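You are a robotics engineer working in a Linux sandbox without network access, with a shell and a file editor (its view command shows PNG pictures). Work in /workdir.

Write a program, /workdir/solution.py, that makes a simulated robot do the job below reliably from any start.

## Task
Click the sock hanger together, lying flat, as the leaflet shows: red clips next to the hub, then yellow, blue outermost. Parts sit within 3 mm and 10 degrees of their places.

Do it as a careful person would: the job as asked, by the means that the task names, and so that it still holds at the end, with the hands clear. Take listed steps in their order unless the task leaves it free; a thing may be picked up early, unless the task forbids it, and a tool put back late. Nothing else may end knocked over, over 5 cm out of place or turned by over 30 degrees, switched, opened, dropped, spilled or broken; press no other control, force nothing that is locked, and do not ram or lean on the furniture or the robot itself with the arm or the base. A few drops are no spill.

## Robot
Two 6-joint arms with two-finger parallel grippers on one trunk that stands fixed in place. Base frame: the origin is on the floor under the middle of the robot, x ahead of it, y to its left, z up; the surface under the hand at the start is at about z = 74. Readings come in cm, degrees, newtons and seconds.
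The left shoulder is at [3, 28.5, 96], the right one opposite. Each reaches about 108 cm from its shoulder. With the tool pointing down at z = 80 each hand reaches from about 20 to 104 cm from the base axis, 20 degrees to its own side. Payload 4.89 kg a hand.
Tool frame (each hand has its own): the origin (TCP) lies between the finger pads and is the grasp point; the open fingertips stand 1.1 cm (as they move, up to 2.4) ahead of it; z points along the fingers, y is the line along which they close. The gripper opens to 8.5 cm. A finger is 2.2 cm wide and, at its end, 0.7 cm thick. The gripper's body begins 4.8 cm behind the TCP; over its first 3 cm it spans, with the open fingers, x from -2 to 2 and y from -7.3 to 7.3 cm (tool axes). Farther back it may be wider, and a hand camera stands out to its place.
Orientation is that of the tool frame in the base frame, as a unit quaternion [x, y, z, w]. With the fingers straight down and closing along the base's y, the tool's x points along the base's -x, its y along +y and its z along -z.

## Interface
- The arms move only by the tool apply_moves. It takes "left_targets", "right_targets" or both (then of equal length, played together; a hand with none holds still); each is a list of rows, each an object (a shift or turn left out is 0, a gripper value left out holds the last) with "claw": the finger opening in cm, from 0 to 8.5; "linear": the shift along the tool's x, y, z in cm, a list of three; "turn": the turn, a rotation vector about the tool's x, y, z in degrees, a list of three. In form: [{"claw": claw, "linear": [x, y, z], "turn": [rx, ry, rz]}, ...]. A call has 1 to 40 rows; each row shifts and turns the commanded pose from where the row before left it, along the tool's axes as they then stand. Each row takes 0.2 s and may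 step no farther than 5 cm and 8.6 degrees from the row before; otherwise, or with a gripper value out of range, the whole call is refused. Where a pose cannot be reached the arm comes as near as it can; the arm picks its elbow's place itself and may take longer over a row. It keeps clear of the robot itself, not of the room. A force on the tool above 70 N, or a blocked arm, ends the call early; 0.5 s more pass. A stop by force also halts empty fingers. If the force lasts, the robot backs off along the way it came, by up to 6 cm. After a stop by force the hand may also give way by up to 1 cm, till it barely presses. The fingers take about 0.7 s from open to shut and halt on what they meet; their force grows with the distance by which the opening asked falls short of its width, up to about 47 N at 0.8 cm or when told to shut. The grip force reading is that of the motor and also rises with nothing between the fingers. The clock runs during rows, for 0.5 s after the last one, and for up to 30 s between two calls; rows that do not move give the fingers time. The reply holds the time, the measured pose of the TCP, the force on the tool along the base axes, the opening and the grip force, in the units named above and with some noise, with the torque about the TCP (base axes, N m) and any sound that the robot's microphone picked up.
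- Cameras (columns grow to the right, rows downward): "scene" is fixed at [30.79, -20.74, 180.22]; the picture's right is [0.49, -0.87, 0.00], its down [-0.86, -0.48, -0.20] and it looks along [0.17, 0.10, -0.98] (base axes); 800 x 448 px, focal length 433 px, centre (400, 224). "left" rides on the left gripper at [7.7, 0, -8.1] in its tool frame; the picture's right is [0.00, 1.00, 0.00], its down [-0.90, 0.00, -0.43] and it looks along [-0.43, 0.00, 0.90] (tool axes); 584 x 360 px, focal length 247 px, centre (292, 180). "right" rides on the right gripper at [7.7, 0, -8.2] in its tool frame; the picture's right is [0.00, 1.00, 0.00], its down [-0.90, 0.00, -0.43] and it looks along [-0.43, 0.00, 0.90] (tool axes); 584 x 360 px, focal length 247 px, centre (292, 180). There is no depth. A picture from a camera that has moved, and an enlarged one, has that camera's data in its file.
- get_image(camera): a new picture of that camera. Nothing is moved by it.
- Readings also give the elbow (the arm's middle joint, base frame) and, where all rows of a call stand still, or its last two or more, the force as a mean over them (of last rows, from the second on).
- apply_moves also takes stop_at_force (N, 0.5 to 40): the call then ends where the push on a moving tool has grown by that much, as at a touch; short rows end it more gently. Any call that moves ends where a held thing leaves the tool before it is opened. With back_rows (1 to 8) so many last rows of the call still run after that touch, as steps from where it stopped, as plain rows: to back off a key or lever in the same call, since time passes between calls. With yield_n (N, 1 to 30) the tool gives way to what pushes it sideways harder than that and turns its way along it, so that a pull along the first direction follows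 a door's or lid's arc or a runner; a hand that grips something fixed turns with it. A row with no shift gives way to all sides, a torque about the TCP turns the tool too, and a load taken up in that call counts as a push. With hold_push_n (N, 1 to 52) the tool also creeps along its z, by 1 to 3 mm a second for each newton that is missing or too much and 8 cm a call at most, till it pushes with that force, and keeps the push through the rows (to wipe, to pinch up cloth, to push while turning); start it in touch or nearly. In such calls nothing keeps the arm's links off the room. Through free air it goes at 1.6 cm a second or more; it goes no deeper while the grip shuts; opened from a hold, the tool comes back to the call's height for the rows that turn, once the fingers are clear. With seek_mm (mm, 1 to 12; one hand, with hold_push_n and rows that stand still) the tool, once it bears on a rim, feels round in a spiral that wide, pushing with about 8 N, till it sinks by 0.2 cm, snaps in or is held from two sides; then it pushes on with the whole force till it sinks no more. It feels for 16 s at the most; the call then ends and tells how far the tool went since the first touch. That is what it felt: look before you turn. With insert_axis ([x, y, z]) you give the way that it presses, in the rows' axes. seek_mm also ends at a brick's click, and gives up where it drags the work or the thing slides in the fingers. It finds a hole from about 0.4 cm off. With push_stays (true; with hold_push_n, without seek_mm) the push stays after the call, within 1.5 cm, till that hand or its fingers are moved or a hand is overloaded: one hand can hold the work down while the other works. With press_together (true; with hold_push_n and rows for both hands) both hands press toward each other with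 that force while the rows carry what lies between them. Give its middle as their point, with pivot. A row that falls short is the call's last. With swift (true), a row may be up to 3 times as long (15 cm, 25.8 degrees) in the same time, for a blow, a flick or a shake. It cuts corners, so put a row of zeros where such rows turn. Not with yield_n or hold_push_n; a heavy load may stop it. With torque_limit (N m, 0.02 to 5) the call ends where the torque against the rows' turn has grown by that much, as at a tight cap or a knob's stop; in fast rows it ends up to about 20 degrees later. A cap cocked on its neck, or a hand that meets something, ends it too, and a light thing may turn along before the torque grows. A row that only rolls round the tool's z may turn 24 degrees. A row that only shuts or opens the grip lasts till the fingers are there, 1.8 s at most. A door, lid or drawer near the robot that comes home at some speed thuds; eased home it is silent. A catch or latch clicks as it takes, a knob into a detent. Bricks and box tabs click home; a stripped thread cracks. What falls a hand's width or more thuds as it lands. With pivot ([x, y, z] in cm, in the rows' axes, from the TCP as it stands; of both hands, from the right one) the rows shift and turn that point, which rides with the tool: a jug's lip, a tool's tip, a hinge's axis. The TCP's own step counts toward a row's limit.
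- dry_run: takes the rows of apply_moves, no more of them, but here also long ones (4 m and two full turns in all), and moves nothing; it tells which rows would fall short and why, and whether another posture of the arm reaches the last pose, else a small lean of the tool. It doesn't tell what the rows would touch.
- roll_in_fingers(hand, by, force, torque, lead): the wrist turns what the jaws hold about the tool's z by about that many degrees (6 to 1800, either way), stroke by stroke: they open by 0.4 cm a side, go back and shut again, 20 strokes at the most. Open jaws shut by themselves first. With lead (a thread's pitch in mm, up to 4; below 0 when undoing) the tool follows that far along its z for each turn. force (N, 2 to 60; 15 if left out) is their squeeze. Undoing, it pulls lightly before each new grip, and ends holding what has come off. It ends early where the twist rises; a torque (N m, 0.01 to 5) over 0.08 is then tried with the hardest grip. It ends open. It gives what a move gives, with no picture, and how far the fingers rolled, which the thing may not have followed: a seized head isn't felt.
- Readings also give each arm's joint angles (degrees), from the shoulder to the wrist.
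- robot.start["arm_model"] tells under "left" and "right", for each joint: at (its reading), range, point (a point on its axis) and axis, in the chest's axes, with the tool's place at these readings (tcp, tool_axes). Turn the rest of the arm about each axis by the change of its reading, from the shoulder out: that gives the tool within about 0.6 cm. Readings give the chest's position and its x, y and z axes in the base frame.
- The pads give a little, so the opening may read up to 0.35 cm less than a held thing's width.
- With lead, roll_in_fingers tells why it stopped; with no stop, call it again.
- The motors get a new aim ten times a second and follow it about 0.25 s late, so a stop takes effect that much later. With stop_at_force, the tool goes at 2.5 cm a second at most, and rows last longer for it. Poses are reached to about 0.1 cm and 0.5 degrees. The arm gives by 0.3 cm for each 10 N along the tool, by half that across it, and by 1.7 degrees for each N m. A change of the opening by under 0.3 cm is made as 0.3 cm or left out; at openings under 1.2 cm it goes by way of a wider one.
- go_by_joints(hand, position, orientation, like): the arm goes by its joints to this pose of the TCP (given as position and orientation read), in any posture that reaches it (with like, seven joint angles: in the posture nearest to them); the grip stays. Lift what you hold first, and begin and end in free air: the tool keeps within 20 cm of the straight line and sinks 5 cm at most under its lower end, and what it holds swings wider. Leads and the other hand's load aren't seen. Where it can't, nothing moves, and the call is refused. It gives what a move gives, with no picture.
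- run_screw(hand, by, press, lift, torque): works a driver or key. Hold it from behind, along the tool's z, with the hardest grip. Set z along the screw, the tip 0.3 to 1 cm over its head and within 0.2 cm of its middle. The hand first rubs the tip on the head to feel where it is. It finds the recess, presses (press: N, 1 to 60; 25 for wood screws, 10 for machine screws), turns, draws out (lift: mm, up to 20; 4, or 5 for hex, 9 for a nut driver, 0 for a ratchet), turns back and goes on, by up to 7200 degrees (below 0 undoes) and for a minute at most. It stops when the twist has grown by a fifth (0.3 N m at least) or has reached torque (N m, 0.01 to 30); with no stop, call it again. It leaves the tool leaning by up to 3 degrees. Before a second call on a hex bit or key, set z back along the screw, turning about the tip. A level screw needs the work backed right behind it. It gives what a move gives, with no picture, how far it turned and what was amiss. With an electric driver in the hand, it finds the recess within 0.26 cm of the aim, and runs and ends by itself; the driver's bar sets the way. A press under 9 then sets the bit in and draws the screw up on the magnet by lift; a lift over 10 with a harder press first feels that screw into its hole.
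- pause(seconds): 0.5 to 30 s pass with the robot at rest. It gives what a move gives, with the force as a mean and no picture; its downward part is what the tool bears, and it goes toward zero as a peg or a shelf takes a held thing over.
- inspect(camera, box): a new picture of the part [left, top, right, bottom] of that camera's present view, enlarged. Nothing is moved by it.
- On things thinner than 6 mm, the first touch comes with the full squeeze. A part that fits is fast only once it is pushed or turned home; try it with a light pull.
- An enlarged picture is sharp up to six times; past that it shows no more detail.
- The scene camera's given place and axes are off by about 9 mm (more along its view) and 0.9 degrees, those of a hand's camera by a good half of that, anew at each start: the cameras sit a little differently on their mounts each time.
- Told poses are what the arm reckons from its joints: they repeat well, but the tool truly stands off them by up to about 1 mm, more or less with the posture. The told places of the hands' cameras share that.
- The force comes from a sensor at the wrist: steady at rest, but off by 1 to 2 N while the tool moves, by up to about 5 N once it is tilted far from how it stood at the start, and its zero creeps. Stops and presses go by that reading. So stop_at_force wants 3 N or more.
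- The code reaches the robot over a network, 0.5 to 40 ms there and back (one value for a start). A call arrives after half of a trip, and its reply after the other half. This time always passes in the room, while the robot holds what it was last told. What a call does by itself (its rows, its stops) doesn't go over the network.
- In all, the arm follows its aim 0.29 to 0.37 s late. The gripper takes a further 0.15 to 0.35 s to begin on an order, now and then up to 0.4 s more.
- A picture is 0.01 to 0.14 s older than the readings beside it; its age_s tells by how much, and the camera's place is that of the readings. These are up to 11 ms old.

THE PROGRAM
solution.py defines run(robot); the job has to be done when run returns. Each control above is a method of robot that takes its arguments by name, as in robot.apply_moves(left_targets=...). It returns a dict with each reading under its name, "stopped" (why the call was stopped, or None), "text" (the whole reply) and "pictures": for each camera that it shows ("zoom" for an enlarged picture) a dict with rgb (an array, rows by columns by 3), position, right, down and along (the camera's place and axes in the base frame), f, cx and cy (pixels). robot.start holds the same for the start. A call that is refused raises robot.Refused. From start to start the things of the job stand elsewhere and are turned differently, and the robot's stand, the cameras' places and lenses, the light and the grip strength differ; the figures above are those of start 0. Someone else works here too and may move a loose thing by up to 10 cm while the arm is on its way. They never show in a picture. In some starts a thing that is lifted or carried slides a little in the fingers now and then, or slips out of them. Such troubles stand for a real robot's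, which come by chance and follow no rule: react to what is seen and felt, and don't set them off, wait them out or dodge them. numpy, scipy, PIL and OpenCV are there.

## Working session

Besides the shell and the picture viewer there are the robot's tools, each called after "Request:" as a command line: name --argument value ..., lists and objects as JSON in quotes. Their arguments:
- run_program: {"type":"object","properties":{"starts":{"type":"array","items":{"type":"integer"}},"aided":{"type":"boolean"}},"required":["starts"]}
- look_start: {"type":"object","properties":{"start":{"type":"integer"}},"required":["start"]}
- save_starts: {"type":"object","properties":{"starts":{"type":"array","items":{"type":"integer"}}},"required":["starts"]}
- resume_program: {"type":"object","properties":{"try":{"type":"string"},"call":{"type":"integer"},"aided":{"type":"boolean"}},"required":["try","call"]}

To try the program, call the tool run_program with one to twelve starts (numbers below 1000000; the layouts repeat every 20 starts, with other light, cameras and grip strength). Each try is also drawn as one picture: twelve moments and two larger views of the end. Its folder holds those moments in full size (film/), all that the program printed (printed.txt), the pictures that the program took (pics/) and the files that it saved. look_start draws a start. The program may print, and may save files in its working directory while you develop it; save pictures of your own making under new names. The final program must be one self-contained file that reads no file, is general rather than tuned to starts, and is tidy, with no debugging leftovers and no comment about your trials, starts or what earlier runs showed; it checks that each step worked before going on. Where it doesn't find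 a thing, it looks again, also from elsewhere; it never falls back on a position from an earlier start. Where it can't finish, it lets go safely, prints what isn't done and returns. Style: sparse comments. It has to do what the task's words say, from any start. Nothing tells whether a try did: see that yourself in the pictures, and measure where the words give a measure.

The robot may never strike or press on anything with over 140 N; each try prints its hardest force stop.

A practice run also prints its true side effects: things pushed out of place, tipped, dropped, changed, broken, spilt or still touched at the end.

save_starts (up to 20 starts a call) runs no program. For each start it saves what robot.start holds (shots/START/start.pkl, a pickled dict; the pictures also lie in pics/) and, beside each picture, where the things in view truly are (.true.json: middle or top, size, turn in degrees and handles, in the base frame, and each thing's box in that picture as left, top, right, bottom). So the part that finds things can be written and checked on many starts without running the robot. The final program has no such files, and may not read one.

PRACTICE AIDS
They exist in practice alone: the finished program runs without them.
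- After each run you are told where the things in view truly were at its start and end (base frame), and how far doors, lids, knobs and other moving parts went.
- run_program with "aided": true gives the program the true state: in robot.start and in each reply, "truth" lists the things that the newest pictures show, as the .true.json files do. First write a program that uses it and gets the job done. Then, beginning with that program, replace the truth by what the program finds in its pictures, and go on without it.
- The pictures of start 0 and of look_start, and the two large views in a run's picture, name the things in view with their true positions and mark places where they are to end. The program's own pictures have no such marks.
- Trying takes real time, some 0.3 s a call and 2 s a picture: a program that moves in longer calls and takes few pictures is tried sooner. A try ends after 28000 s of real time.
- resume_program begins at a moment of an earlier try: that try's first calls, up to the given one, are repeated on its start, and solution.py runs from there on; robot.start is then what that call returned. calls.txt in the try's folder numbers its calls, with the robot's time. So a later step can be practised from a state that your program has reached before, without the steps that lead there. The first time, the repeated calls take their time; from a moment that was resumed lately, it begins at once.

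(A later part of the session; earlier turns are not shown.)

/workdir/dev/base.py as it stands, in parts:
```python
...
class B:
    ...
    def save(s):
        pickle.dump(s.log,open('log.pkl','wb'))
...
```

```bash
cd /workdir && ls dev runs && cat dev/a_geom.py
```

```text
dev:
a_geom.py
b_vis.py
base.py
bundle.py
c_hand.py
dbg.py
e1.py
e2.py
e3.py
e4.py
e5.py
e6.py
mont.py
vis0.py

runs:
002_start3
003_start3
004_start3
005_start3
006_start3
007_start3
008_start0
008_start1
008_start11
008_start16
008_start17
008_start18
008_start2
008_start4
008_start5
008_start7
008_start8
008_start9
"""Clicks the sock hanger together. Lengths are in cm, forces in N; poses are 4x4 matrices."""
import cv2
import numpy as np
from numpy.linalg import inv, norm
from scipy.optimize import least_squares
from scipy.spatial.transform import Rotation

UP = np.array([0.0, 0.0, 1.0])
DOWN = np.diag([-1.0, 1.0, -1.0, 1.0])
DEG = np.pi / 180


def unit(v):
    v = np.asarray(v, float)
    return v / (norm(v, axis=-1, keepdims=True) + 1e-12)


def frame(p=(0, 0, 0), yaw=0.0, rot=None):
    T = np.eye(4)
    T[:3, 3] = p
    T[:3, :3] = Rotation.from_rotvec(UP * yaw * DEG).as_matrix() if rot is None else rot
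    return T


def nudge(d):
    return frame(d[:3], rot=Rotation.from_rotvec(d[3:]).as_matrix())


def spin(axis, degrees):
    return frame(rot=Rotation.from_euler(axis, degrees, degrees=True).as_matrix())


def gap(T):
    return np.r_[T[:3, 3], Rotation.from_matrix(T[:3, :3]).as_rotvec()]


def at(T, points):
    return np.asarray(points, float) @ T[:3, :3].T + T[:3, 3]


def raised(T, dz):
    return frame((0, 0, dz)) @ T


def yaw_of(T):
    return np.arctan2(T[1, 0] - T[0, 1], T[0, 0] + T[1, 1]) / DEG


def tilt_of(T):
    return np.arccos(np.clip(T[2, 2], -1, 1)) / DEG


def wrap(degrees):
    return (degrees + 180) % 360 - 180


def rect(x0, x1, y0, y1):
    (x0, x1), (y0, y1) = sorted((x0, x1)), sorted((y0, y1))
    return [(x0, y0), (x1, y0), (x1, y1), (x0, y1)]


# ---------------------------------------------------------------- shapes of the parts

class Shape:
    """Points on a part's edges, with the faces that meet there, and its convex pieces."""

    def __init__(self):
        self.rows, self.solids, self.outlines = [], [], []

    def edge(self, a, b, n1, n2, rounding=0.0, pitch=0.15):
        a, b = np.array(a, float), np.array(b, float)
        length = norm(b - a)
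        n = max(1, round((length - 2 * rounding) / (pitch if length < 4 else 2 * pitch)))
        end = min(0.3, (rounding + 0.04) / length)
        for t in end + (1 - 2 * end) * (np.arange(n) + 0.5) / n:
            self.rows.append(np.r_[a + t * (b - a), unit(b - a), unit(n1), unit(n2), rounding])

    def ring(self, centre, radius, n1, n2, n, rounding=0.0, arc=(0, 360)):
        for a in (arc[0] + (arc[1] - arc[0]) * (np.arange(n) + 0.5) / n) * DEG:
            out = np.array([np.cos(a), np.sin(a), 0])
            faces = [unit(k[0] * out + k[1] * UP) for k in (n1, n2)]
            self.rows.append(np.r_[centre + radius * out, np.cross(UP, out), faces[0], faces[1], rounding])

    def prism(self, poly, z0, z1, rounding=0.0, inset=0.0, edges='top bottom posts', roof=(0, 1)):
        low = np.c_[np.array(poly, float), np.full(len(poly), z0)]
        out = np.cross(unit(np.roll(low, -1, 0) - low), UP)
        before = np.roll(out, 1, 0)
        high = low + UP * (z1 - z0) - inset * (out + before) / (1 + (out * before).sum(1))[:, None]
        side = unit(out * (z1 - z0) + UP * inset)
        for i in range(len(low)):
            j = (i + 1) % len(low)
            if 'top' in edges:
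                self.edge(high[i], high[j], out[i] * roof[0] + UP * roof[1], side[i], rounding)
            if 'bottom' in edges:
                self.edge(low[i], low[j], -UP, side[i], rounding)
            if 'posts' in edges:
                self.edge(low[i], high[i], side[i - 1], side[i], rounding)
        self.solids.append(np.r_[np.c_[side, (side * low).sum(1)], [[0, 0, 1, z1], [0, 0, -1, -z0]]])
        self.outlines.append(np.r_[low, high])

    def stud(self, x, y, hx, hy, z0, z1, z2, chamfer):
        base = rect(x - hx, x + hx, y - hy, y + hy)
        self.prism(base, z0, z1, roof=(z2 - z1, chamfer))
        self.prism(base, z1, z2, inset=chamfer, edges='top')

    def eye(self, hx, hy, z0, z1):
        corners = np.array(rect(-hx, hx, -hy, hy))
        for a, b in zip(corners, np.roll(corners, -1, 0)):
            for z, face in ((z1, UP), (z0, -UP)):
                self.edge([*a, z], [*b, z], face, [*-(a + b), 0], pitch=0.07)

    def disc(self, radius, z0, z1, n, chamfer=0.0):
        self.ring(UP * z0, radius, (0, -1), (1, 0), n)
        self.ring(UP * (z1 - chamfer), radius, (1, 0), (1, 1) if chamfer else (0, 1), n)
        if chamfer:
            self.ring(UP * z1, radius - chamfer, (0, 1), (1, 1), n)
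        a = np.arange(16) * np.pi / 8
        self.prism(radius * np.c_[np.cos(a), np.sin(a)], z0, z1 - chamfer, edges='')

    def finish(self, skin):
        rows = np.array(self.rows)
        self.point, self.along, self.n1, self.n2 = (rows[:, k:k + 3] for k in (0, 3, 6, 9))
        self.rounding = rows[:, 12]
        self.corners = np.concatenate(self.outlines)
        self.middle = (self.corners.min(0) + self.corners.max(0)) / 2
        self.skin = np.array(skin, float)
        return self


def hub_shape():
    s = Shape()
    s.disc(3.5, 0, 0.445, 72)
    s.disc(0.4, 0.445, 2.1, 12, 0.12)
    studs = [(2.1, 0), (-2.1, 0), (0, 2.4)]
    for x, y in studs:
        s.stud(x, y, 0.6, 0.45, 0.445, 1.16, 1.35, 0.115)
    s.prism([(2, -1.4), (-2, -1.4), (-2, -2.6), (-1.07, -3.15), (0, -3.34), (1.07, -3.15), (2, -2.6)], 0.445, 1.42, 0.1)
    return s.finish([(x + d, y, 1.35) for x, y in studs for d in (-0.2, 0, 0.2)])


def arm_shape(side):
    s = Shape()
    s.prism(rect(-1.2 * side, 2 * side, -1.1, 1.1), 0.49, 1.4, 0.1)
    s.eye(0.65, 0.5, 0.49, 1.4)
    near, far = 1.6 * side, 15.8 * side
    s.prism(rect(near, far, -1.6, 1.08), 0, 0.46, 0.1, edges='bottom')
    s.edge((near, -1.6, 0.46), (far, -1.6, 0.46), UP, (0, -1, 0), 0.1)
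    s.edge((far, -1.6, 0.46), (far, 0.3, 0.46), UP, (side, 0, 0), 0.1)
    s.edge((near, -1.6, 0.46), (near, -1.1, 0.46), UP, (-side, 0, 0), 0.1)
    s.prism(rect(1.9 * side, far, 0.32, 1.08), 0, 1.35, 0.1, edges='top posts')
    for x in (5, 9.5, 14):
        s.stud(x * side, -0.8, 0.354, 0.354, 0.46, 1.035, 1.19, 0.1)
    return s.finish([(x * side, y, 0.46) for x in (-0.9, 1.2, 3.3, 7.2, 11.7, 15) for y in (-0.6, 0.7)])


def hook_shape():
    s = Shape()
    s.prism(rect(-1.15, 1.15, -1.15, 1.6), 0.49, 1.4, 0.1)
    s.eye(0.65, 0.5, 0.49, 1.4)
    s.prism(rect(-0.49, 0.49, 1.5, 5.08), 0.03, 1.14, 0.1)
    for z, k in ((0, -1), (1.14, 1)):
        s.ring((0, 7.2, z), 2.9, (1, 0), (0, k), 50, 0.1, (-75, 170))
        s.ring((0, 7.2, z), 2.0, (-1, 0), (0, k), 40, 0.1, (-80, 170))
    arc = np.linspace(-90, 174, 12) * DEG
    for a, b in zip(arc, arc[1:]):
        piece = ((2.05, a), (2.9, a), (2.9, b), (2.05, b))
        s.prism([(r * np.cos(t), 7.2 + r * np.sin(t)) for r, t in piece], 0, 1.14, edges='')
    return s.finish([(2.45 * np.cos(t), 7.2 + 2.45 * np.sin(t), 1.14) for t in arc[:-1]] + [(0, y, 1.14) for y in (1, 2, 3)])


def cover_shape():
    s = Shape()
    s.disc(2.7, 0, 1.01, 72, 0.2)
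    return s.finish([(x, y, 1) for x in (-1.3, 0, 1.3) for y in (-1.3, 0, 1.3)])


def clip_shape():
    s = Shape()
    s.prism(rect(-0.9, 0.9, -1.2, 0.85), 0.47, 1.16, 0.1)
    s.eye(0.4, 0.4, 0.47, 1.16)
    s.prism([(0.895, -1.1), (-0.895, -1.1), (-0.895, -4.82), (-0.54, -7), (0.54, -7), (0.895, -4.82)], 0, 1.16)
    for k in (1, -1):
        for z, face in ((1.16, UP), (0, -UP)):
            s.edge((0.466 * k, -1.1, z), (0.25 * k, -3.3, z), face, (-k, 0, 0))
    s.ring((0, -3.6, 1.16), 0.32, (1, 0), (0, 1), 12)
    return s.finish([(x, y, 1.16) for x in (-0.6, 0.6) for y in (0.6, -0.7, -2.5, -3.5, -4.5)])


SHAPES = {'hub': hub_shape(), 'left arm': arm_shape(-1), 'right arm': arm_shape(1),
          'hook': hook_shape(), 'cover': cover_shape(), 'clip': clip_shape()}


def tip(width):
    """How far the fingertips stand ahead of the TCP at this opening."""
    return np.sqrt(5.75 ** 2 - (width / 2 - 0.55) ** 2) - 3.32


def gripper_shape(width):
    s, end = Shape(), tip(width)
    for k in (1, -1):
        s.prism(rect(-1.1, 1.1, k * width / 2, k * (width / 2 + 0.75)), end - 4, end, edges='')
        s.prism(rect(-0.9, 0.9, k * (width / 2 + 0.7), k * (width / 2 + 1.5)), end - 4, end - 0.6, edges='')
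    s.prism(rect(-2.2, 2.2, -7.5, 7.5), -14, end - 3.9, edges='')
    return s


def blocked(points, eye, solids, grow=0.0):
    """Which of the points the solids hide from the eye."""
    hit, ray = np.zeros(len(points), bool), eye - points
    for planes in solids:
        room, rate = planes[:, 3] + grow - points @ planes[:, :3].T, ray @ planes[:, :3].T
        t = room / np.where(np.abs(rate) < 1e-9, 1e-9, rate)
        hit |= np.where(rate < 0, t, 0).max(1) < np.where(rate >= 0, t, 1).min(1)
    return hit
```

```bash
cd /workdir && cat dev/b_vis.py dev/c_hand.py dev/dbg.py
```

```text
# ---------------------------------------------------------------- seeing

def tint(rgb, colour):
    """How strongly pixels show a colour; near zero or below for wood and grey."""
    r, g, b = np.moveaxis(np.asarray(rgb, np.float32), -1, 0)
    light = np.maximum(np.maximum(r, g), b) + 25
    if colour == 'teal':
        return (g - r - np.maximum(b - g, 0) - np.maximum(g - b, 0) / 2) / light
    if colour == 'blue':
        return (np.minimum(b - r, 2 * (b - g))) / light
    if colour == 'red':
        return (r - g - np.abs(g - b)) / light
    if colour == 'yellow':
        return (g - b - 1.5 * np.abs(r - g)) / light
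    return np.log(b + 20) / 2


class View:
    """A picture with its camera's pose, and the shapes that stand in the way."""

    def __init__(self, picture, fix, blockers=()):
        self.rgb, self.f = picture['rgb'], picture['f']
        self.centre = np.array([picture['cx'], picture['cy']]) - 0.5
        axes = np.array([picture['right'], picture['down'], picture['along']]).T
        self.told = frame(picture['position'], rot=Rotation.from_matrix(axes).as_matrix())
        self.pose = self.told @ fix
        self.blockers = list(blockers)
        c = self.rgb.astype(np.float32)
        self.tones = cv2.GaussianBlur(np.dstack(
            [c.mean(2), 1.5 * (c[..., 0] - c[..., 1]), 1.5 * (c[..., 2] - c[..., :2].mean(2))]), (0, 0), 0.8)

    def pixel(self, in_camera):
        return self.f * in_camera[..., :2] / np.maximum(in_camera[..., 2:], 0.5) + self.centre

    def project(self, points):
        return self.pixel(at(inv(self.pose), points))

    def scale(self, point):
        return self.f / max(1.0, at(inv(self.pose), point)[2])

    def shows(self, points, blockers=()):
        u, (h, w) = self.project(points), self.rgb.shape[:2]
        ok = (u[:, 0] > 4) & (u[:, 0] < w - 5) & (u[:, 1] > 4) & (u[:, 1] < h - 5)
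        for shape, pose in [*self.blockers, *blockers]:
            back = inv(pose)
            ok[ok] = ~blocked(at(back, points[ok]), at(back, self.pose[:3, 3]), shape.solids, 0.08)
        return ok

    def edges(self, shape, pose, blockers=()):
        """The edge points that should show: in the part's frame, in the picture, and their normals there."""
        to_camera = inv(self.pose) @ pose
        eye = inv(to_camera)[:3, 3]
        sight = unit(eye - shape.point)
        f1, f2 = (sight * shape.n1).sum(1), (sight * shape.n2).sum(1)
        rim, ridge = (f1 > 0) != (f2 > 0), unit(shape.n1 + shape.n2)
        ok = (np.maximum(f1, f2) > 0.12) & (rim | (shape.rounding == 0))
        ok[ok] = ~blocked((shape.point + 0.03 * ridge + 0.02 * sight)[ok], eye, shape.solids)
        graze = unit(np.cross(shape.along, sight))
        graze *= np.sign((graze * ridge).sum(1))[:, None]
        points = shape.point + shape.rounding[:, None] * (graze - shape.n1 - shape.n2)
        ok[ok] = self.shows(at(pose, points[ok]), blockers)
        u = self.pixel(at(to_camera, points[ok]))
        t = unit(self.pixel(at(to_camera, (points + 0.01 * shape.along)[ok])) - u)
        return points[ok], u, np.c_[-t[:, 1], t[:, 0]]

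    def steps(self, u, normal, reach):
        """Offset and strength of the likeliest step in tone along each normal."""
        k = int(np.ceil(reach)) + 2
        s, side = np.arange(-k, k + 1.0), normal[:, ::-1] * (-1, 1)
        profile = 0
        for shift in (-2, 0, 2):
            grid = ((u + shift * side)[:, None] + s[:, None] * normal[:, None]).astype(np.float32)
            profile = profile + cv2.remap(self.tones, grid, None, cv2.INTER_LINEAR, borderMode=cv2.BORDER_REPLICATE)
        slope = norm(profile[:, 2:] - profile[:, :-2], axis=2) / 6
        a, b, c, s = slope[:, :-2], slope[:, 1:-1], slope[:, 2:], s[2:-2]
        merit = np.where((b >= a) & (b > c) & (b > 2), np.sqrt(b) * np.exp(-(s / reach) ** 2), 0)
        pick = np.arange(len(u)), merit.argmax(1)
        a, b, c = a[pick], b[pick], c[pick]
        return s[pick[1]] + np.clip((a - c) / 2 / np.minimum(a - 2 * b + c, -1e-6), -0.5, 0.5), b * (merit[pick] > 0)

    def colour_at(self, shape, pose, blockers=()):
        points = at(pose, shape.skin)
        u = np.round(self.project(points[self.shows(points, blockers)])).astype(int)
        return np.median(self.rgb[u[:, 1], u[:, 0]], axis=0) if len(u) else None

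    def scan(self, shape, guess, shifts, turns, grain, blockers=(), keep=3):
        """The poses, among these shifts and turns of a guess, whose edges best match the picture."""
        blur = max(0.8, 0.5 * grain * self.scale(at(guess, shape.middle)))
        smooth = cv2.GaussianBlur(self.tones, (0, 0), blur)
        gx, gy = (cv2.Sobel(smooth, cv2.CV_32F, *d) * (blur + 0.6) / 8 for d in ((1, 0), (0, 1)))
        tensor = np.dstack([(gx * gx - gy * gy).sum(2), 2 * (gx * gy).sum(2)])
        found = []
        for turn in turns:
            pose = turn @ guess
            points, _, n = self.edges(shape, pose, blockers)
            if len(points) < 20:
                continue
            every = slice(None, None, 1 + len(points) // 250)
            points, n = at(pose, points[every]), n[every]
            grid = self.project(points[None] + shifts[:, None]).astype(np.float32)
            t = cv2.remap(tensor, grid, None, cv2.INTER_LINEAR)
            across = t[..., 0] * (n[:, 0] ** 2 - n[:, 1] ** 2) + t[..., 1] * 2 * n[:, 0] * n[:, 1]
            across = np.sqrt(np.maximum(across, 0))
            merit = (across / (across + 10)).mean(1)
            found += [(merit[k], frame(shifts[k]) @ pose) for k in np.argsort(-merit)[:12]]
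        best = []
        for _, pose in sorted(found, key=lambda item: -item[0]):
            if all(norm(at(pose, shape.corners) - at(other, shape.corners), axis=1).mean() > 2.5 * grain for other in best):
                best.append(pose)
            if len(best) == keep:
                break
        return best

    def fit(self, shape, pose, prior, spread, blockers=(), reaches=(0.2, 0.14, 0.1, 0.07, 0.05, 0.05)):
        """Pulls a pose onto the picture's edges; spread says how far it may leave the prior."""
        stiff = np.diag(np.asarray(spread, float) ** -2)
        for reach in reaches:
            points, u, n = self.edges(shape, pose, blockers)
            if len(points) < 20:
                return Match(pose, 0.0, np.zeros((6, 6)), len(points))
            to_camera = inv(self.pose) @ pose
            q = at(to_camera, points)
            k = self.f / np.median(q[:, 2])
            offset, strength = self.steps(u, n, max(1.5, reach * k))
            pull = (np.c_[n, -(n * q[:, :2]).sum(1) / q[:, 2]] * self.f / q[:, 2:]) @ to_camera[:3, :3]
            J, move, soft = np.c_[pull, np.cross(points, pull)], np.zeros(6), max(0.7, 0.3 * reach * k)
            for power in (0.5, 0.5, 1, 2, 2):
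                w = np.minimum(strength / 12, 1) / (1 + ((offset - J @ move) / soft) ** 2) ** power / (3 * soft) ** 2
                info = J.T @ (w[:, None] * J)
                move = np.linalg.solve(info + stiff, J.T @ (w * offset) - stiff @ gap(inv(prior) @ pose))
            pose = pose @ nudge(move)
        agree = (strength > 0) & (np.abs(offset - J @ move) < max(1.0, 0.025 * k))
        return Match(pose, agree.mean(), info, len(points))

    def find(self, shape, guess, span=0.8, yaws=(0, -3, 3), spread=(2, 2, 0.15, 0.02, 0.02, 0.3), blockers=()):
        """The best match for a part that lies about as guessed."""
        middle = at(guess, shape.middle)
        grain = max(0.1, span / 12, 1.5 / self.scale(middle))
        line = np.arange(-np.ceil(span / grain), np.ceil(span / grain) + 1) * grain
        shifts = np.array([(x, y, 0) for x in line for y in line])
        turns = [frame(middle, yaw) @ frame(-middle) for yaw in yaws]
        reaches = (2 * grain, 1.4 * grain, grain, 0.1, 0.07, 0.05, 0.05)
        matches = [self.fit(shape, pose, pose, spread, blockers, reaches)
                   for pose in self.scan(shape, guess, shifts, turns, grain, blockers)]
        return max(matches, key=lambda m: m.score, default=Match(guess, 0.0, np.zeros((6, 6)), 0))


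class Match:
    def __init__(self, pose, score, info, count):
        self.pose, self.score, self.info, self.count = pose, score, info, count


# ---------------------------------------------------------------- moving

class Failed(Exception):
    pass


def tool_at(p, yaw=0.0):
    return frame(p, yaw) @ DOWN


class Hand:
    def __init__(self, robot, name):
        self.robot, self.name = robot, name
        self.fix = np.eye(4)
        self.read(robot.start)
        self.aim = self.pose
        picture = robot.start['pictures'][name]
        self.mount = inv(self.pose) @ View(picture, self.fix).told
        self.lens = picture['f'], np.array([picture['cx'], picture['cy']]), picture['rgb'].shape[1::-1]

        model = robot.start['arm_model'][name]
        points, axes = np.array(model['point']), np.array(model['axis'])
        self.base = points[0] + robot.start['chest position']
        self.offset = (np.array(model['tcp']) - points[0]) @ axes[1]
        planar = [p - axes[1] * (p @ axes[1]) for p in points]
        self.span = norm(planar[3] - planar[1]) + norm(planar[4] - planar[3])
        self.wrist = (np.array(model['tcp']) - planar[4] - axes[1] * (np.array(model['tcp']) @ axes[1]))
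        self.wrist = norm(self.wrist[:2]), -self.wrist[2]
        self.roll_limit = min(np.abs(model['range'][-1])) - 8
        self.roll_zero = 0.0
        self.roll_zero = self.roll(self.pose) - model['at'][-1] * np.sign(axes[-1][2])

    def read(self, reply):
        self.reply = reply
        quat = reply[self.name + '_orientation']
        self.pose = frame(reply[self.name + '_position'], rot=Rotation.from_quat(quat).as_matrix())
        self.width = reply[self.name + '_gripper_width']
        self.force = np.array(reply[self.name + '_wrist_force'])
        return reply

    def heading(self, p):
        d = p[:2] - self.base[:2]
        return (np.arctan2(d[1], d[0]) - np.arcsin(np.clip(self.offset / norm(d), -1, 1))) / DEG

    def roll(self, pose):
        """The last joint's turn from the middle of its range, with the tool pointing down."""
        return wrap(yaw_of(pose @ DOWN) - self.heading(pose[:3, 3]) - self.roll_zero)

    def spare_reach(self, p):
        d = np.asarray(p) - self.base
        out = np.sqrt(np.maximum(d[..., 0] ** 2 + d[..., 1] ** 2 - self.offset ** 2, 0)) - self.wrist[0]
        return 0.98 * self.span - np.hypot(out, d[..., 2] + self.wrist[1])

    def reaches(self, pose):
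        return self.spare_reach(pose[:3, 3]) > 0 and abs(self.roll(pose)) < self.roll_limit

    def between(self, a, b, shares):
        """Poses on the way from a to b, turning the way round that the last joint allows."""
        yaw_a, yaw_b = yaw_of(a @ DOWN), yaw_of(b @ DOWN)
        turn = self.roll(b) - self.roll(a) + self.heading(b[:3, 3]) - self.heading(a[:3, 3])
        lean_a, lean_b = (gap(inv(tool_at(T[:3, 3], yaw)) @ T) for T, yaw in ((a, yaw_a), (b, yaw_b)))
        return [tool_at(a[:3, 3] + t * (b[:3, 3] - a[:3, 3]), yaw_a + t * turn) @ nudge(lean_a + t * (lean_b - lean_a))
                for t in shares]

    def path(self, goals, step):
        poses = [self.aim]
        for goal in goals:
            marks = self.between(poses[-1], goal, np.linspace(0, 1, 5))
            moves = np.array([gap(inv(a) @ b) for a, b in zip(marks, marks[1:])])
            rows = max(norm(moves[:, :3], axis=1).sum() / step, norm(moves[:, 3:], axis=1).sum() / (6.5 * DEG))
            t = np.linspace(0, 1, int(np.ceil(rows)) + 2)[1:]
            poses += self.between(poses[-1], goal, t - 0.25 * np.sin(2 * np.pi * t) / (2 * np.pi))
        return poses[1:]

    def play(self, poses, claw=None, **options):
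        for first in range(0, len(poses), 40):
            rows, start = [], self.aim
            for pose in poses[first:first + 40]:
                d = gap(inv(self.aim) @ pose)
                rows.append({'linear': d[:3].tolist(), 'turn': (d[3:] / DEG).tolist()})
                if claw is not None:
                    rows[-1]['claw'] = float(claw)
                self.aim = pose
            reply = self.read(self.robot.apply_moves(**{self.name + '_targets': rows}, **options))
            if reply['stopped']:
                self.aim = self.pose
                return reply
        return reply

    def move(self, *goals, claw=None, step=3.5):
        """Moves through free air and comes to rest; says whether it got there."""
        reply = self.play(self.path(goals, step) + [goals[-1]] * 2, claw)
        miss = gap(inv(self.aim) @ self.pose)
        there = norm(miss[:3]) < 0.5 and norm(miss[3:]) < 2 * DEG
        self.aim = self.aim @ nudge(miss * (0.3 if there else 1))
        return there and not reply['stopped']

    def feel(self, goal, newtons, step=0.25):
        """Moves slowly until it is there or meets this force; says whether it met it."""
        n = int(np.ceil(norm(goal[:3, 3] - self.aim[:3, 3]) / step + 0.01))
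        poses = self.between(self.aim, goal, np.linspace(0, 1, n + 1)[1:])
        return bool(self.play(poses, stop_at_force=newtons)['stopped'])

    def grip(self, width):
        return self.play([self.aim] * 3, width)

    def look(self, points=None, blockers=()):
        """A picture from this hand's camera, enlarged to the given points."""
        if points is None:
            reply = self.robot.get_image(camera=self.name)
            picture = reply['pictures'][self.name]
        else:
            f, centre, size = self.lens
            q = at(inv(self.pose @ self.mount @ self.fix), points)
            u = np.clip(f * q[:, :2] / np.maximum(q[:, 2:], 1) + centre, 0, size)
            half = np.array(size) / 2 * np.clip(((np.ptp(u, axis=0) + 10) / size).max(), 1 / 6, 1)
            middle = np.clip((u.min(0) + u.max(0)) / 2, half, size - half)
            reply = self.robot.inspect(camera=self.name, box=[round(v) for v in (*(middle - half), *(middle + half))])
            picture = reply['pictures']['zoom']
        view = View(picture, self.fix, blockers)
        view.tool = view.told @ inv(self.mount)
        view.blockers.append((gripper_shape(self.width), view.tool))
        return view



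# ================= development hooks
import os as _os, pickle as _pickle, time as _time
_N=[0]
def overlay(view,items,name):
    img=cv2.resize(view.rgb,None,fx=1.5,fy=1.5,interpolation=cv2.INTER_CUBIC)
    for (shape,pose,bl),col in zip(items,[(255,0,255),(255,128,0),(0,0,255)]*4):
        for q in view.edges(shape,pose,bl)[1]:
            cv2.circle(img,tuple(np.round(((q+0.5)*1.5-0.5)*8).astype(int)),7,col,-1,cv2.LINE_AA,3)
    _N[0]+=1
    cv2.imwrite('ov%03d_%s.jpg'%(_N[0],name.replace(' ','_')),img[...,::-1])
def f3(T): 
    g=gap(T); return '%s %s'%(np.round(g[:3],3),np.round(g[3:]/DEG,2))
def tell(h,tag):
    r=h.reply
    extra=[l for l in r['text'].split('\n') if not l.startswith(('left','right','chest','time'))]
    print(tag,'t',r['time'],r[h.name+'_position'],'aimz %.2f'%h.aim[2,3],'F',r[h.name+'_wrist_force'],'M',r[h.name+'_moment'],'w',h.width,r[h.name+'_finger_force'],extra)
```

```bash
cd /workdir && cat dev/e5.py dev/e6.py dev/mont.py
```

```text
def calibrate(hand,hub):
    shape=SHAPES['hub']; seen=[]
    for yaw,ahead,z in ((0,3,10),(-70,5,5),(70,5,5),(0,0,5)):
        hand.move(tool_at(hub[:3,3]+at(frame(yaw=yaw),(ahead,0,z+2.4)),yaw),claw=8.5)
        v=hand.look(at(hub,shape.corners*1.25))
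        m=v.find(shape,hub,1.5,(0,-4,4),(2,2,.6,.03,.03,.3))
        print('cal',m.score,f3(m.pose)); overlay(v,[(shape,m.pose,())],'cal')
        seen.append((v.told,inv(v.pose)@m.pose,m.info))
    def err(x):
        o=hub@nudge(np.r_[x[6:8],0,0,0,x[8]])
        out=[x[:6]/[1,1,1,.02,.02,.02]]
        for told,M,H in seen:
            C=inv(H+np.eye(6)*1e-2)+np.diag([.02,.02,.02,.001,.001,.001])**2
            out.append(np.linalg.cholesky(inv(C)).T@gap(inv(told@nudge(x[:6])@M)@o))
        return np.concatenate(out)
    r=least_squares(err,np.zeros(9)); print(np.round(r.x,4),np.round(r.fun,1))
    hand.fix=nudge(r.x[:6]); return hub@nudge(np.r_[r.x[6:8],0,0,0,r.x[8]])
def run(robot):
    T={}
    for t in robot.start['truth']: T.setdefault(t['name'],t)
    L,R=Hand(robot,'left'),Hand(robot,'right')
    print(L.span,L.wrist,L.offset,L.roll_zero,R.offset,R.roll_zero)
    R.move(tool_at((45,-50,105)))
    def tp(n,kind):
        t=T[n]; return frame(t['centre'],t['yaw'])@frame(-SHAPES[kind].middle)
    hub=tp('hanger hub','hub'); hub[2,3]=74
    hub=calibrate(L,hub)
    def pick(h,kind,pose,grasp,w,width):
        shape=SHAPES[kind]
        g=pose@grasp
        h.move(raised(h.aim,max(0,84-h.aim[2,3])),raised(g,6),claw=w)
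        v=h.look(at(pose,shape.corners)); m=v.find(shape,pose,spread=(2,2,.5,.05,.05,.3)); print('pick',kind,m.score,m.count,f3(inv(pose)@m.pose)); overlay(v,[(shape,m.pose,())],'pick')
        pose=frame((*m.pose[:2,3],pose[2,3]),yaw_of(m.pose)); g=pose@grasp
        h.move(raised(g,1.8)); h.feel(g,6); tell(h,'down'); h.grip(0); tell(h,'shut')
        held=inv(h.pose)@pose
        h.move(raised(g,4)); tell(h,'up')
        return held
    # move the hub
    G=tool_at((0,0,0.6+tip(5.4)),90)
    held=pick(L,'hub',hub,G,6.8,5.4)
    new=frame((48,4,74),-60)
    L.move(raised(new@G,3),raised(new@G,0.6)); L.feel(raised(new@G,-0.5),4); tell(L,'set'); L.grip(7); hub=new
    jobs=[('right arm','right hanger arm',tool_at((1.3,0,0.6+tip(2.2)),0),3.6,frame((2.1,0,0)),(3,0,3),'hub'),
          ('left arm','left hanger arm',tool_at((-1.3,0,0.6+tip(2.2)),0),3.6,frame((-2.1,0,0)),(-7,0,3),'hub'),
          ('hook','hanger hook',tool_at((0,0.5,0.6+tip(2.3)),90),3.7,frame((0,2.4,0)),(0,2.5,3),'hub'),
          ('cover','hub cover',tool_at((0,0,0.25+tip(5.4)),90),6.8,frame((0,0,1.4)),(0,5,2),'hub'),
          ('clip','red sock clip',tool_at((0,-0.5,0.6+tip(1.8)),90),3.2,frame((7.1,-0.8,0)),(2.2,0,3),'right arm'),
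          ('clip','blue sock clip',tool_at((0,-0.5,0.6+tip(1.8)),90),3.2,frame((-7.1,-0.8,0)),(2.2,0,3),'left arm')]
    mounted={'hub':np.eye(4)}
    for kind,name,G,w,seat,off,ref in jobs:
        h=L; shape=SHAPES[kind]; pose=tp(name,kind); pose[2,3]=74.5
        if kind=='left arm': off=(-3,0,3); G=tool_at((-1.3,0,0.6+tip(2.2)),180 if h.reaches(pose@tool_at((-1.3,0,3),180)) else 0)
        held=pick(h,kind,pose,G,w,0)
        goal=hub@seat@inv(held)
        h.move(raised(h.aim,1),hub@frame(off)@seat@inv(held))
        bl=[(SHAPES[k],hub@s) for k,s in mounted.items() if k!=ref]
        rp=hub@mounted[ref]
        v=h.look(np.r_[at(hub@seat,rect(-4,4,-4,4)@np.eye(2,3)),at(h.pose@held,rect(-2.5,2.5,-2.5,2.5)@np.eye(2,3))])
        mh=v.find(shape,v.tool@held,0.5,(0,),(.5,.5,.3,.05,.05,.05)); held2=inv(v.tool)@mh.pose
        mt=v.find(SHAPES[ref],rp,blockers=bl+[(shape,mh.pose)],spread=(2,2,.1,.01,.01,.3))
        print('hover',kind,mh.score,mh.count,f3(inv(held)@held2),'target',mt.score,mt.count,f3(inv(rp)@mt.pose))
        overlay(v,[(shape,mh.pose,()),(SHAPES[ref],mt.pose,bl+[(shape,mh.pose)])],'hover')
        hub=frame((*mt.pose[:2,3],74),yaw_of(mt.pose))@inv(mounted[ref])
        g=hub@seat@inv(held2); g=tool_at(g[:3,3],yaw_of(g@DOWN)); g[:3,3]+=(hub@seat)[:3,3]-at(g@held2,(0,0,0))
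        h.move(raised(g,3),raised(g,1.3)); print('seat z',g[2,3],'miss',np.round(h.pose[:3,3]-g[:3,3],2))
        for k in range(22):
            r=h.play([raised(h.aim,-0.2 if k<3 else -0.12)]); tell(h,'  dz %.2f'%(h.pose[2,3]-g[2,3]))
            if h.force[2]>45 or r['stopped']: break
        h.play([raised(h.pose,0)]); h.grip(w-0.6); tell(h,'open'); h.move(raised(g,5))
        mounted[kind]=seat
        v=h.look(at(hub@seat,rect(-4,4,-4,4)@np.eye(2,3))); m=v.find(shape,hub@seat,blockers=[(SHAPES[k],hub@s) for k,s in mounted.items() if k!=kind]); print('after',m.score,f3(inv(hub@seat)@m.pose)); overlay(v,[(shape,m.pose,())],'after')
def run(robot):
    L,R=Hand(robot,'left'),Hand(robot,'right'); out=[]; truth={}
    for h,y in ((R,-22),(L,22)):
        for x in (66,42):
            h.move(tool_at((x,y,108)),step=4.5)
            r=robot.get_image(camera=h.name); out.append((h.name,r['pictures'][h.name],h.pose))
            for t in r['truth']: truth[(t['name'],tuple(t['centre']))]=t
    _pickle.dump((out,list(truth.values())),open('survey.pkl','wb'))
import sys
from PIL import Image
out=sys.argv[1]; cols=int(sys.argv[2]); rot=int(sys.argv[3]); fs=sys.argv[4:]
ims=[Image.open(f).convert('RGB').rotate(rot,expand=True) for f in fs]
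w=max(i.width for i in ims); h=max(i.height for i in ims)
W=Image.new('RGB',(w*cols,h*((len(ims)+cols-1)//cols)))
for k,i in enumerate(ims): W.paste(i,((k%cols)*w,(k//cols)*h))
W.save(out)
```

```bash
cd /workdir && ls runs/008_start16 runs/008_start16/pics shots/16 shots/16/pics && python3 - <<'E'
import pickle,numpy as np
from PIL import Image
rows=[]
for s in (16,5,0):
    out,truth=pickle.load(open(f'runs/008_start{s}/survey.pkl','rb'))
    st=pickle.load(open(f'shots/{s}/start.pkl','rb'))
    ims=[o[1]['rgb'] for o in out]
    rows.append(np.vstack([np.hstack([ims[2],ims[0]]),np.hstack([ims[3],ims[1]])]))
    if s==16:
        for t in truth: print(t)
Image.fromarray(np.vstack(rows[:2])).save('/tmp/s.png')
E
```

```text
runs/008_start16:
calls.txt
film
film.png
pics
printed.txt
solution.py
survey.pkl

runs/008_start16/pics:
000_left.json
000_left.png
000_right.json
000_right.png
000_scene.json
000_scene.png
002_right.json
002_right.png
004_right.json
004_right.png
007_left.json
007_left.png
009_left.json
009_left.png

shots/16:
pics
start.pkl

shots/16/pics:
000_left.json
000_left.png
000_left.true.json
000_right.json
000_right.png
000_right.true.json
000_scene.json
000_scene.png
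000_scene.true.json
{'name': 'hanger hub', 'centre': [72.6, 9.2, 75.0], 'size': [7.0, 7.0, 2.1], 'yaw': -113.0, 'tilt': 0, 'foot_top_z': [74.0, 76.1]}
{'name': 'left hanger arm', 'centre': [67.2, 46.2, 75.2], 'size': [17.0, 2.7, 1.4], 'yaw': 2.0, 'tilt': 0, 'foot_top_z': [74.5, 75.9]}
{'name': 'right hanger arm', 'centre': [66.9, 40.8, 75.2], 'size': [17.0, 2.7, 1.4], 'yaw': 2.0, 'tilt': 0, 'foot_top_z': [74.5, 75.9]}
{'name': 'hanger hook', 'centre': [73.2, 35.2, 75.2], 'size': [5.8, 11.2, 1.4], 'yaw': -88.0, 'tilt': 0, 'foot_top_z': [74.5, 75.9]}
{'name': 'hub cover', 'centre': [59.8, 34.9, 75.0], 'size': [5.4, 5.4, 1.0], 'yaw': -88.0, 'tilt': 0, 'foot_top_z': [74.5, 75.5]}
{'name': 'red sock clip', 'centre': [74.3, -18.7, 75.1], 'size': [1.8, 7.9, 1.2], 'yaw': -89.0, 'tilt': 0, 'foot_top_z': [74.5, 75.7]}
{'name': 'yellow sock clip', 'centre': [61.4, -29.3, 75.1], 'size': [1.8, 7.9, 1.2], 'yaw': -89.0, 'tilt': 0, 'foot_top_z': [74.5, 75.7]}
{'name': 'blue sock clip', 'centre': [61.3, -24.1, 75.1], 'size': [1.8, 7.9, 1.2], 'yaw': -89.0, 'tilt': 0, 'foot_top_z': [74.5, 75.7]}
{'name': 'red sock clip', 'centre': [74.4, -29.1, 75.1], 'size': [1.8, 7.9, 1.2], 'yaw': -89.0, 'tilt': 0, 'foot_top_z': [74.5, 75.7]}
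{'name': 'yellow sock clip', 'centre': [61.3, -18.9, 75.1], 'size': [1.8, 7.9, 1.2], 'yaw': -89.0, 'tilt': 0, 'foot_top_z': [74.5, 75.7]}
{'name': 'blue sock clip', 'centre': [74.3, -23.9, 75.1], 'size': [1.8, 7.9, 1.2], 'yaw': -89.0, 'tilt': 0, 'foot_top_z': [74.5, 75.7]}
{'name': 'grey arm tray', 'centre': [67.1, 40.3, 74.5], 'size': [19.0, 28.0, 1.1], 'yaw': -88.0, 'tilt': 0, 'foot_top_z': [74.0, 75.1]}
{'name': 'grey clip tray', 'centre': [66.6, -24.0, 74.5], 'size': [19.0, 28.0, 1.1], 'yaw': -89.0, 'tilt': 0, 'foot_top_z': [74.0, 75.1]}
{'name': 'sock hanger leaflet', 'centre': [94.5, 3.0, 87.3], 'size': [42.0, 19.3, 26.5], 'yaw': -91.0, 'tilt': 0, 'foot_top_z': [74.0, 100.5]}
```

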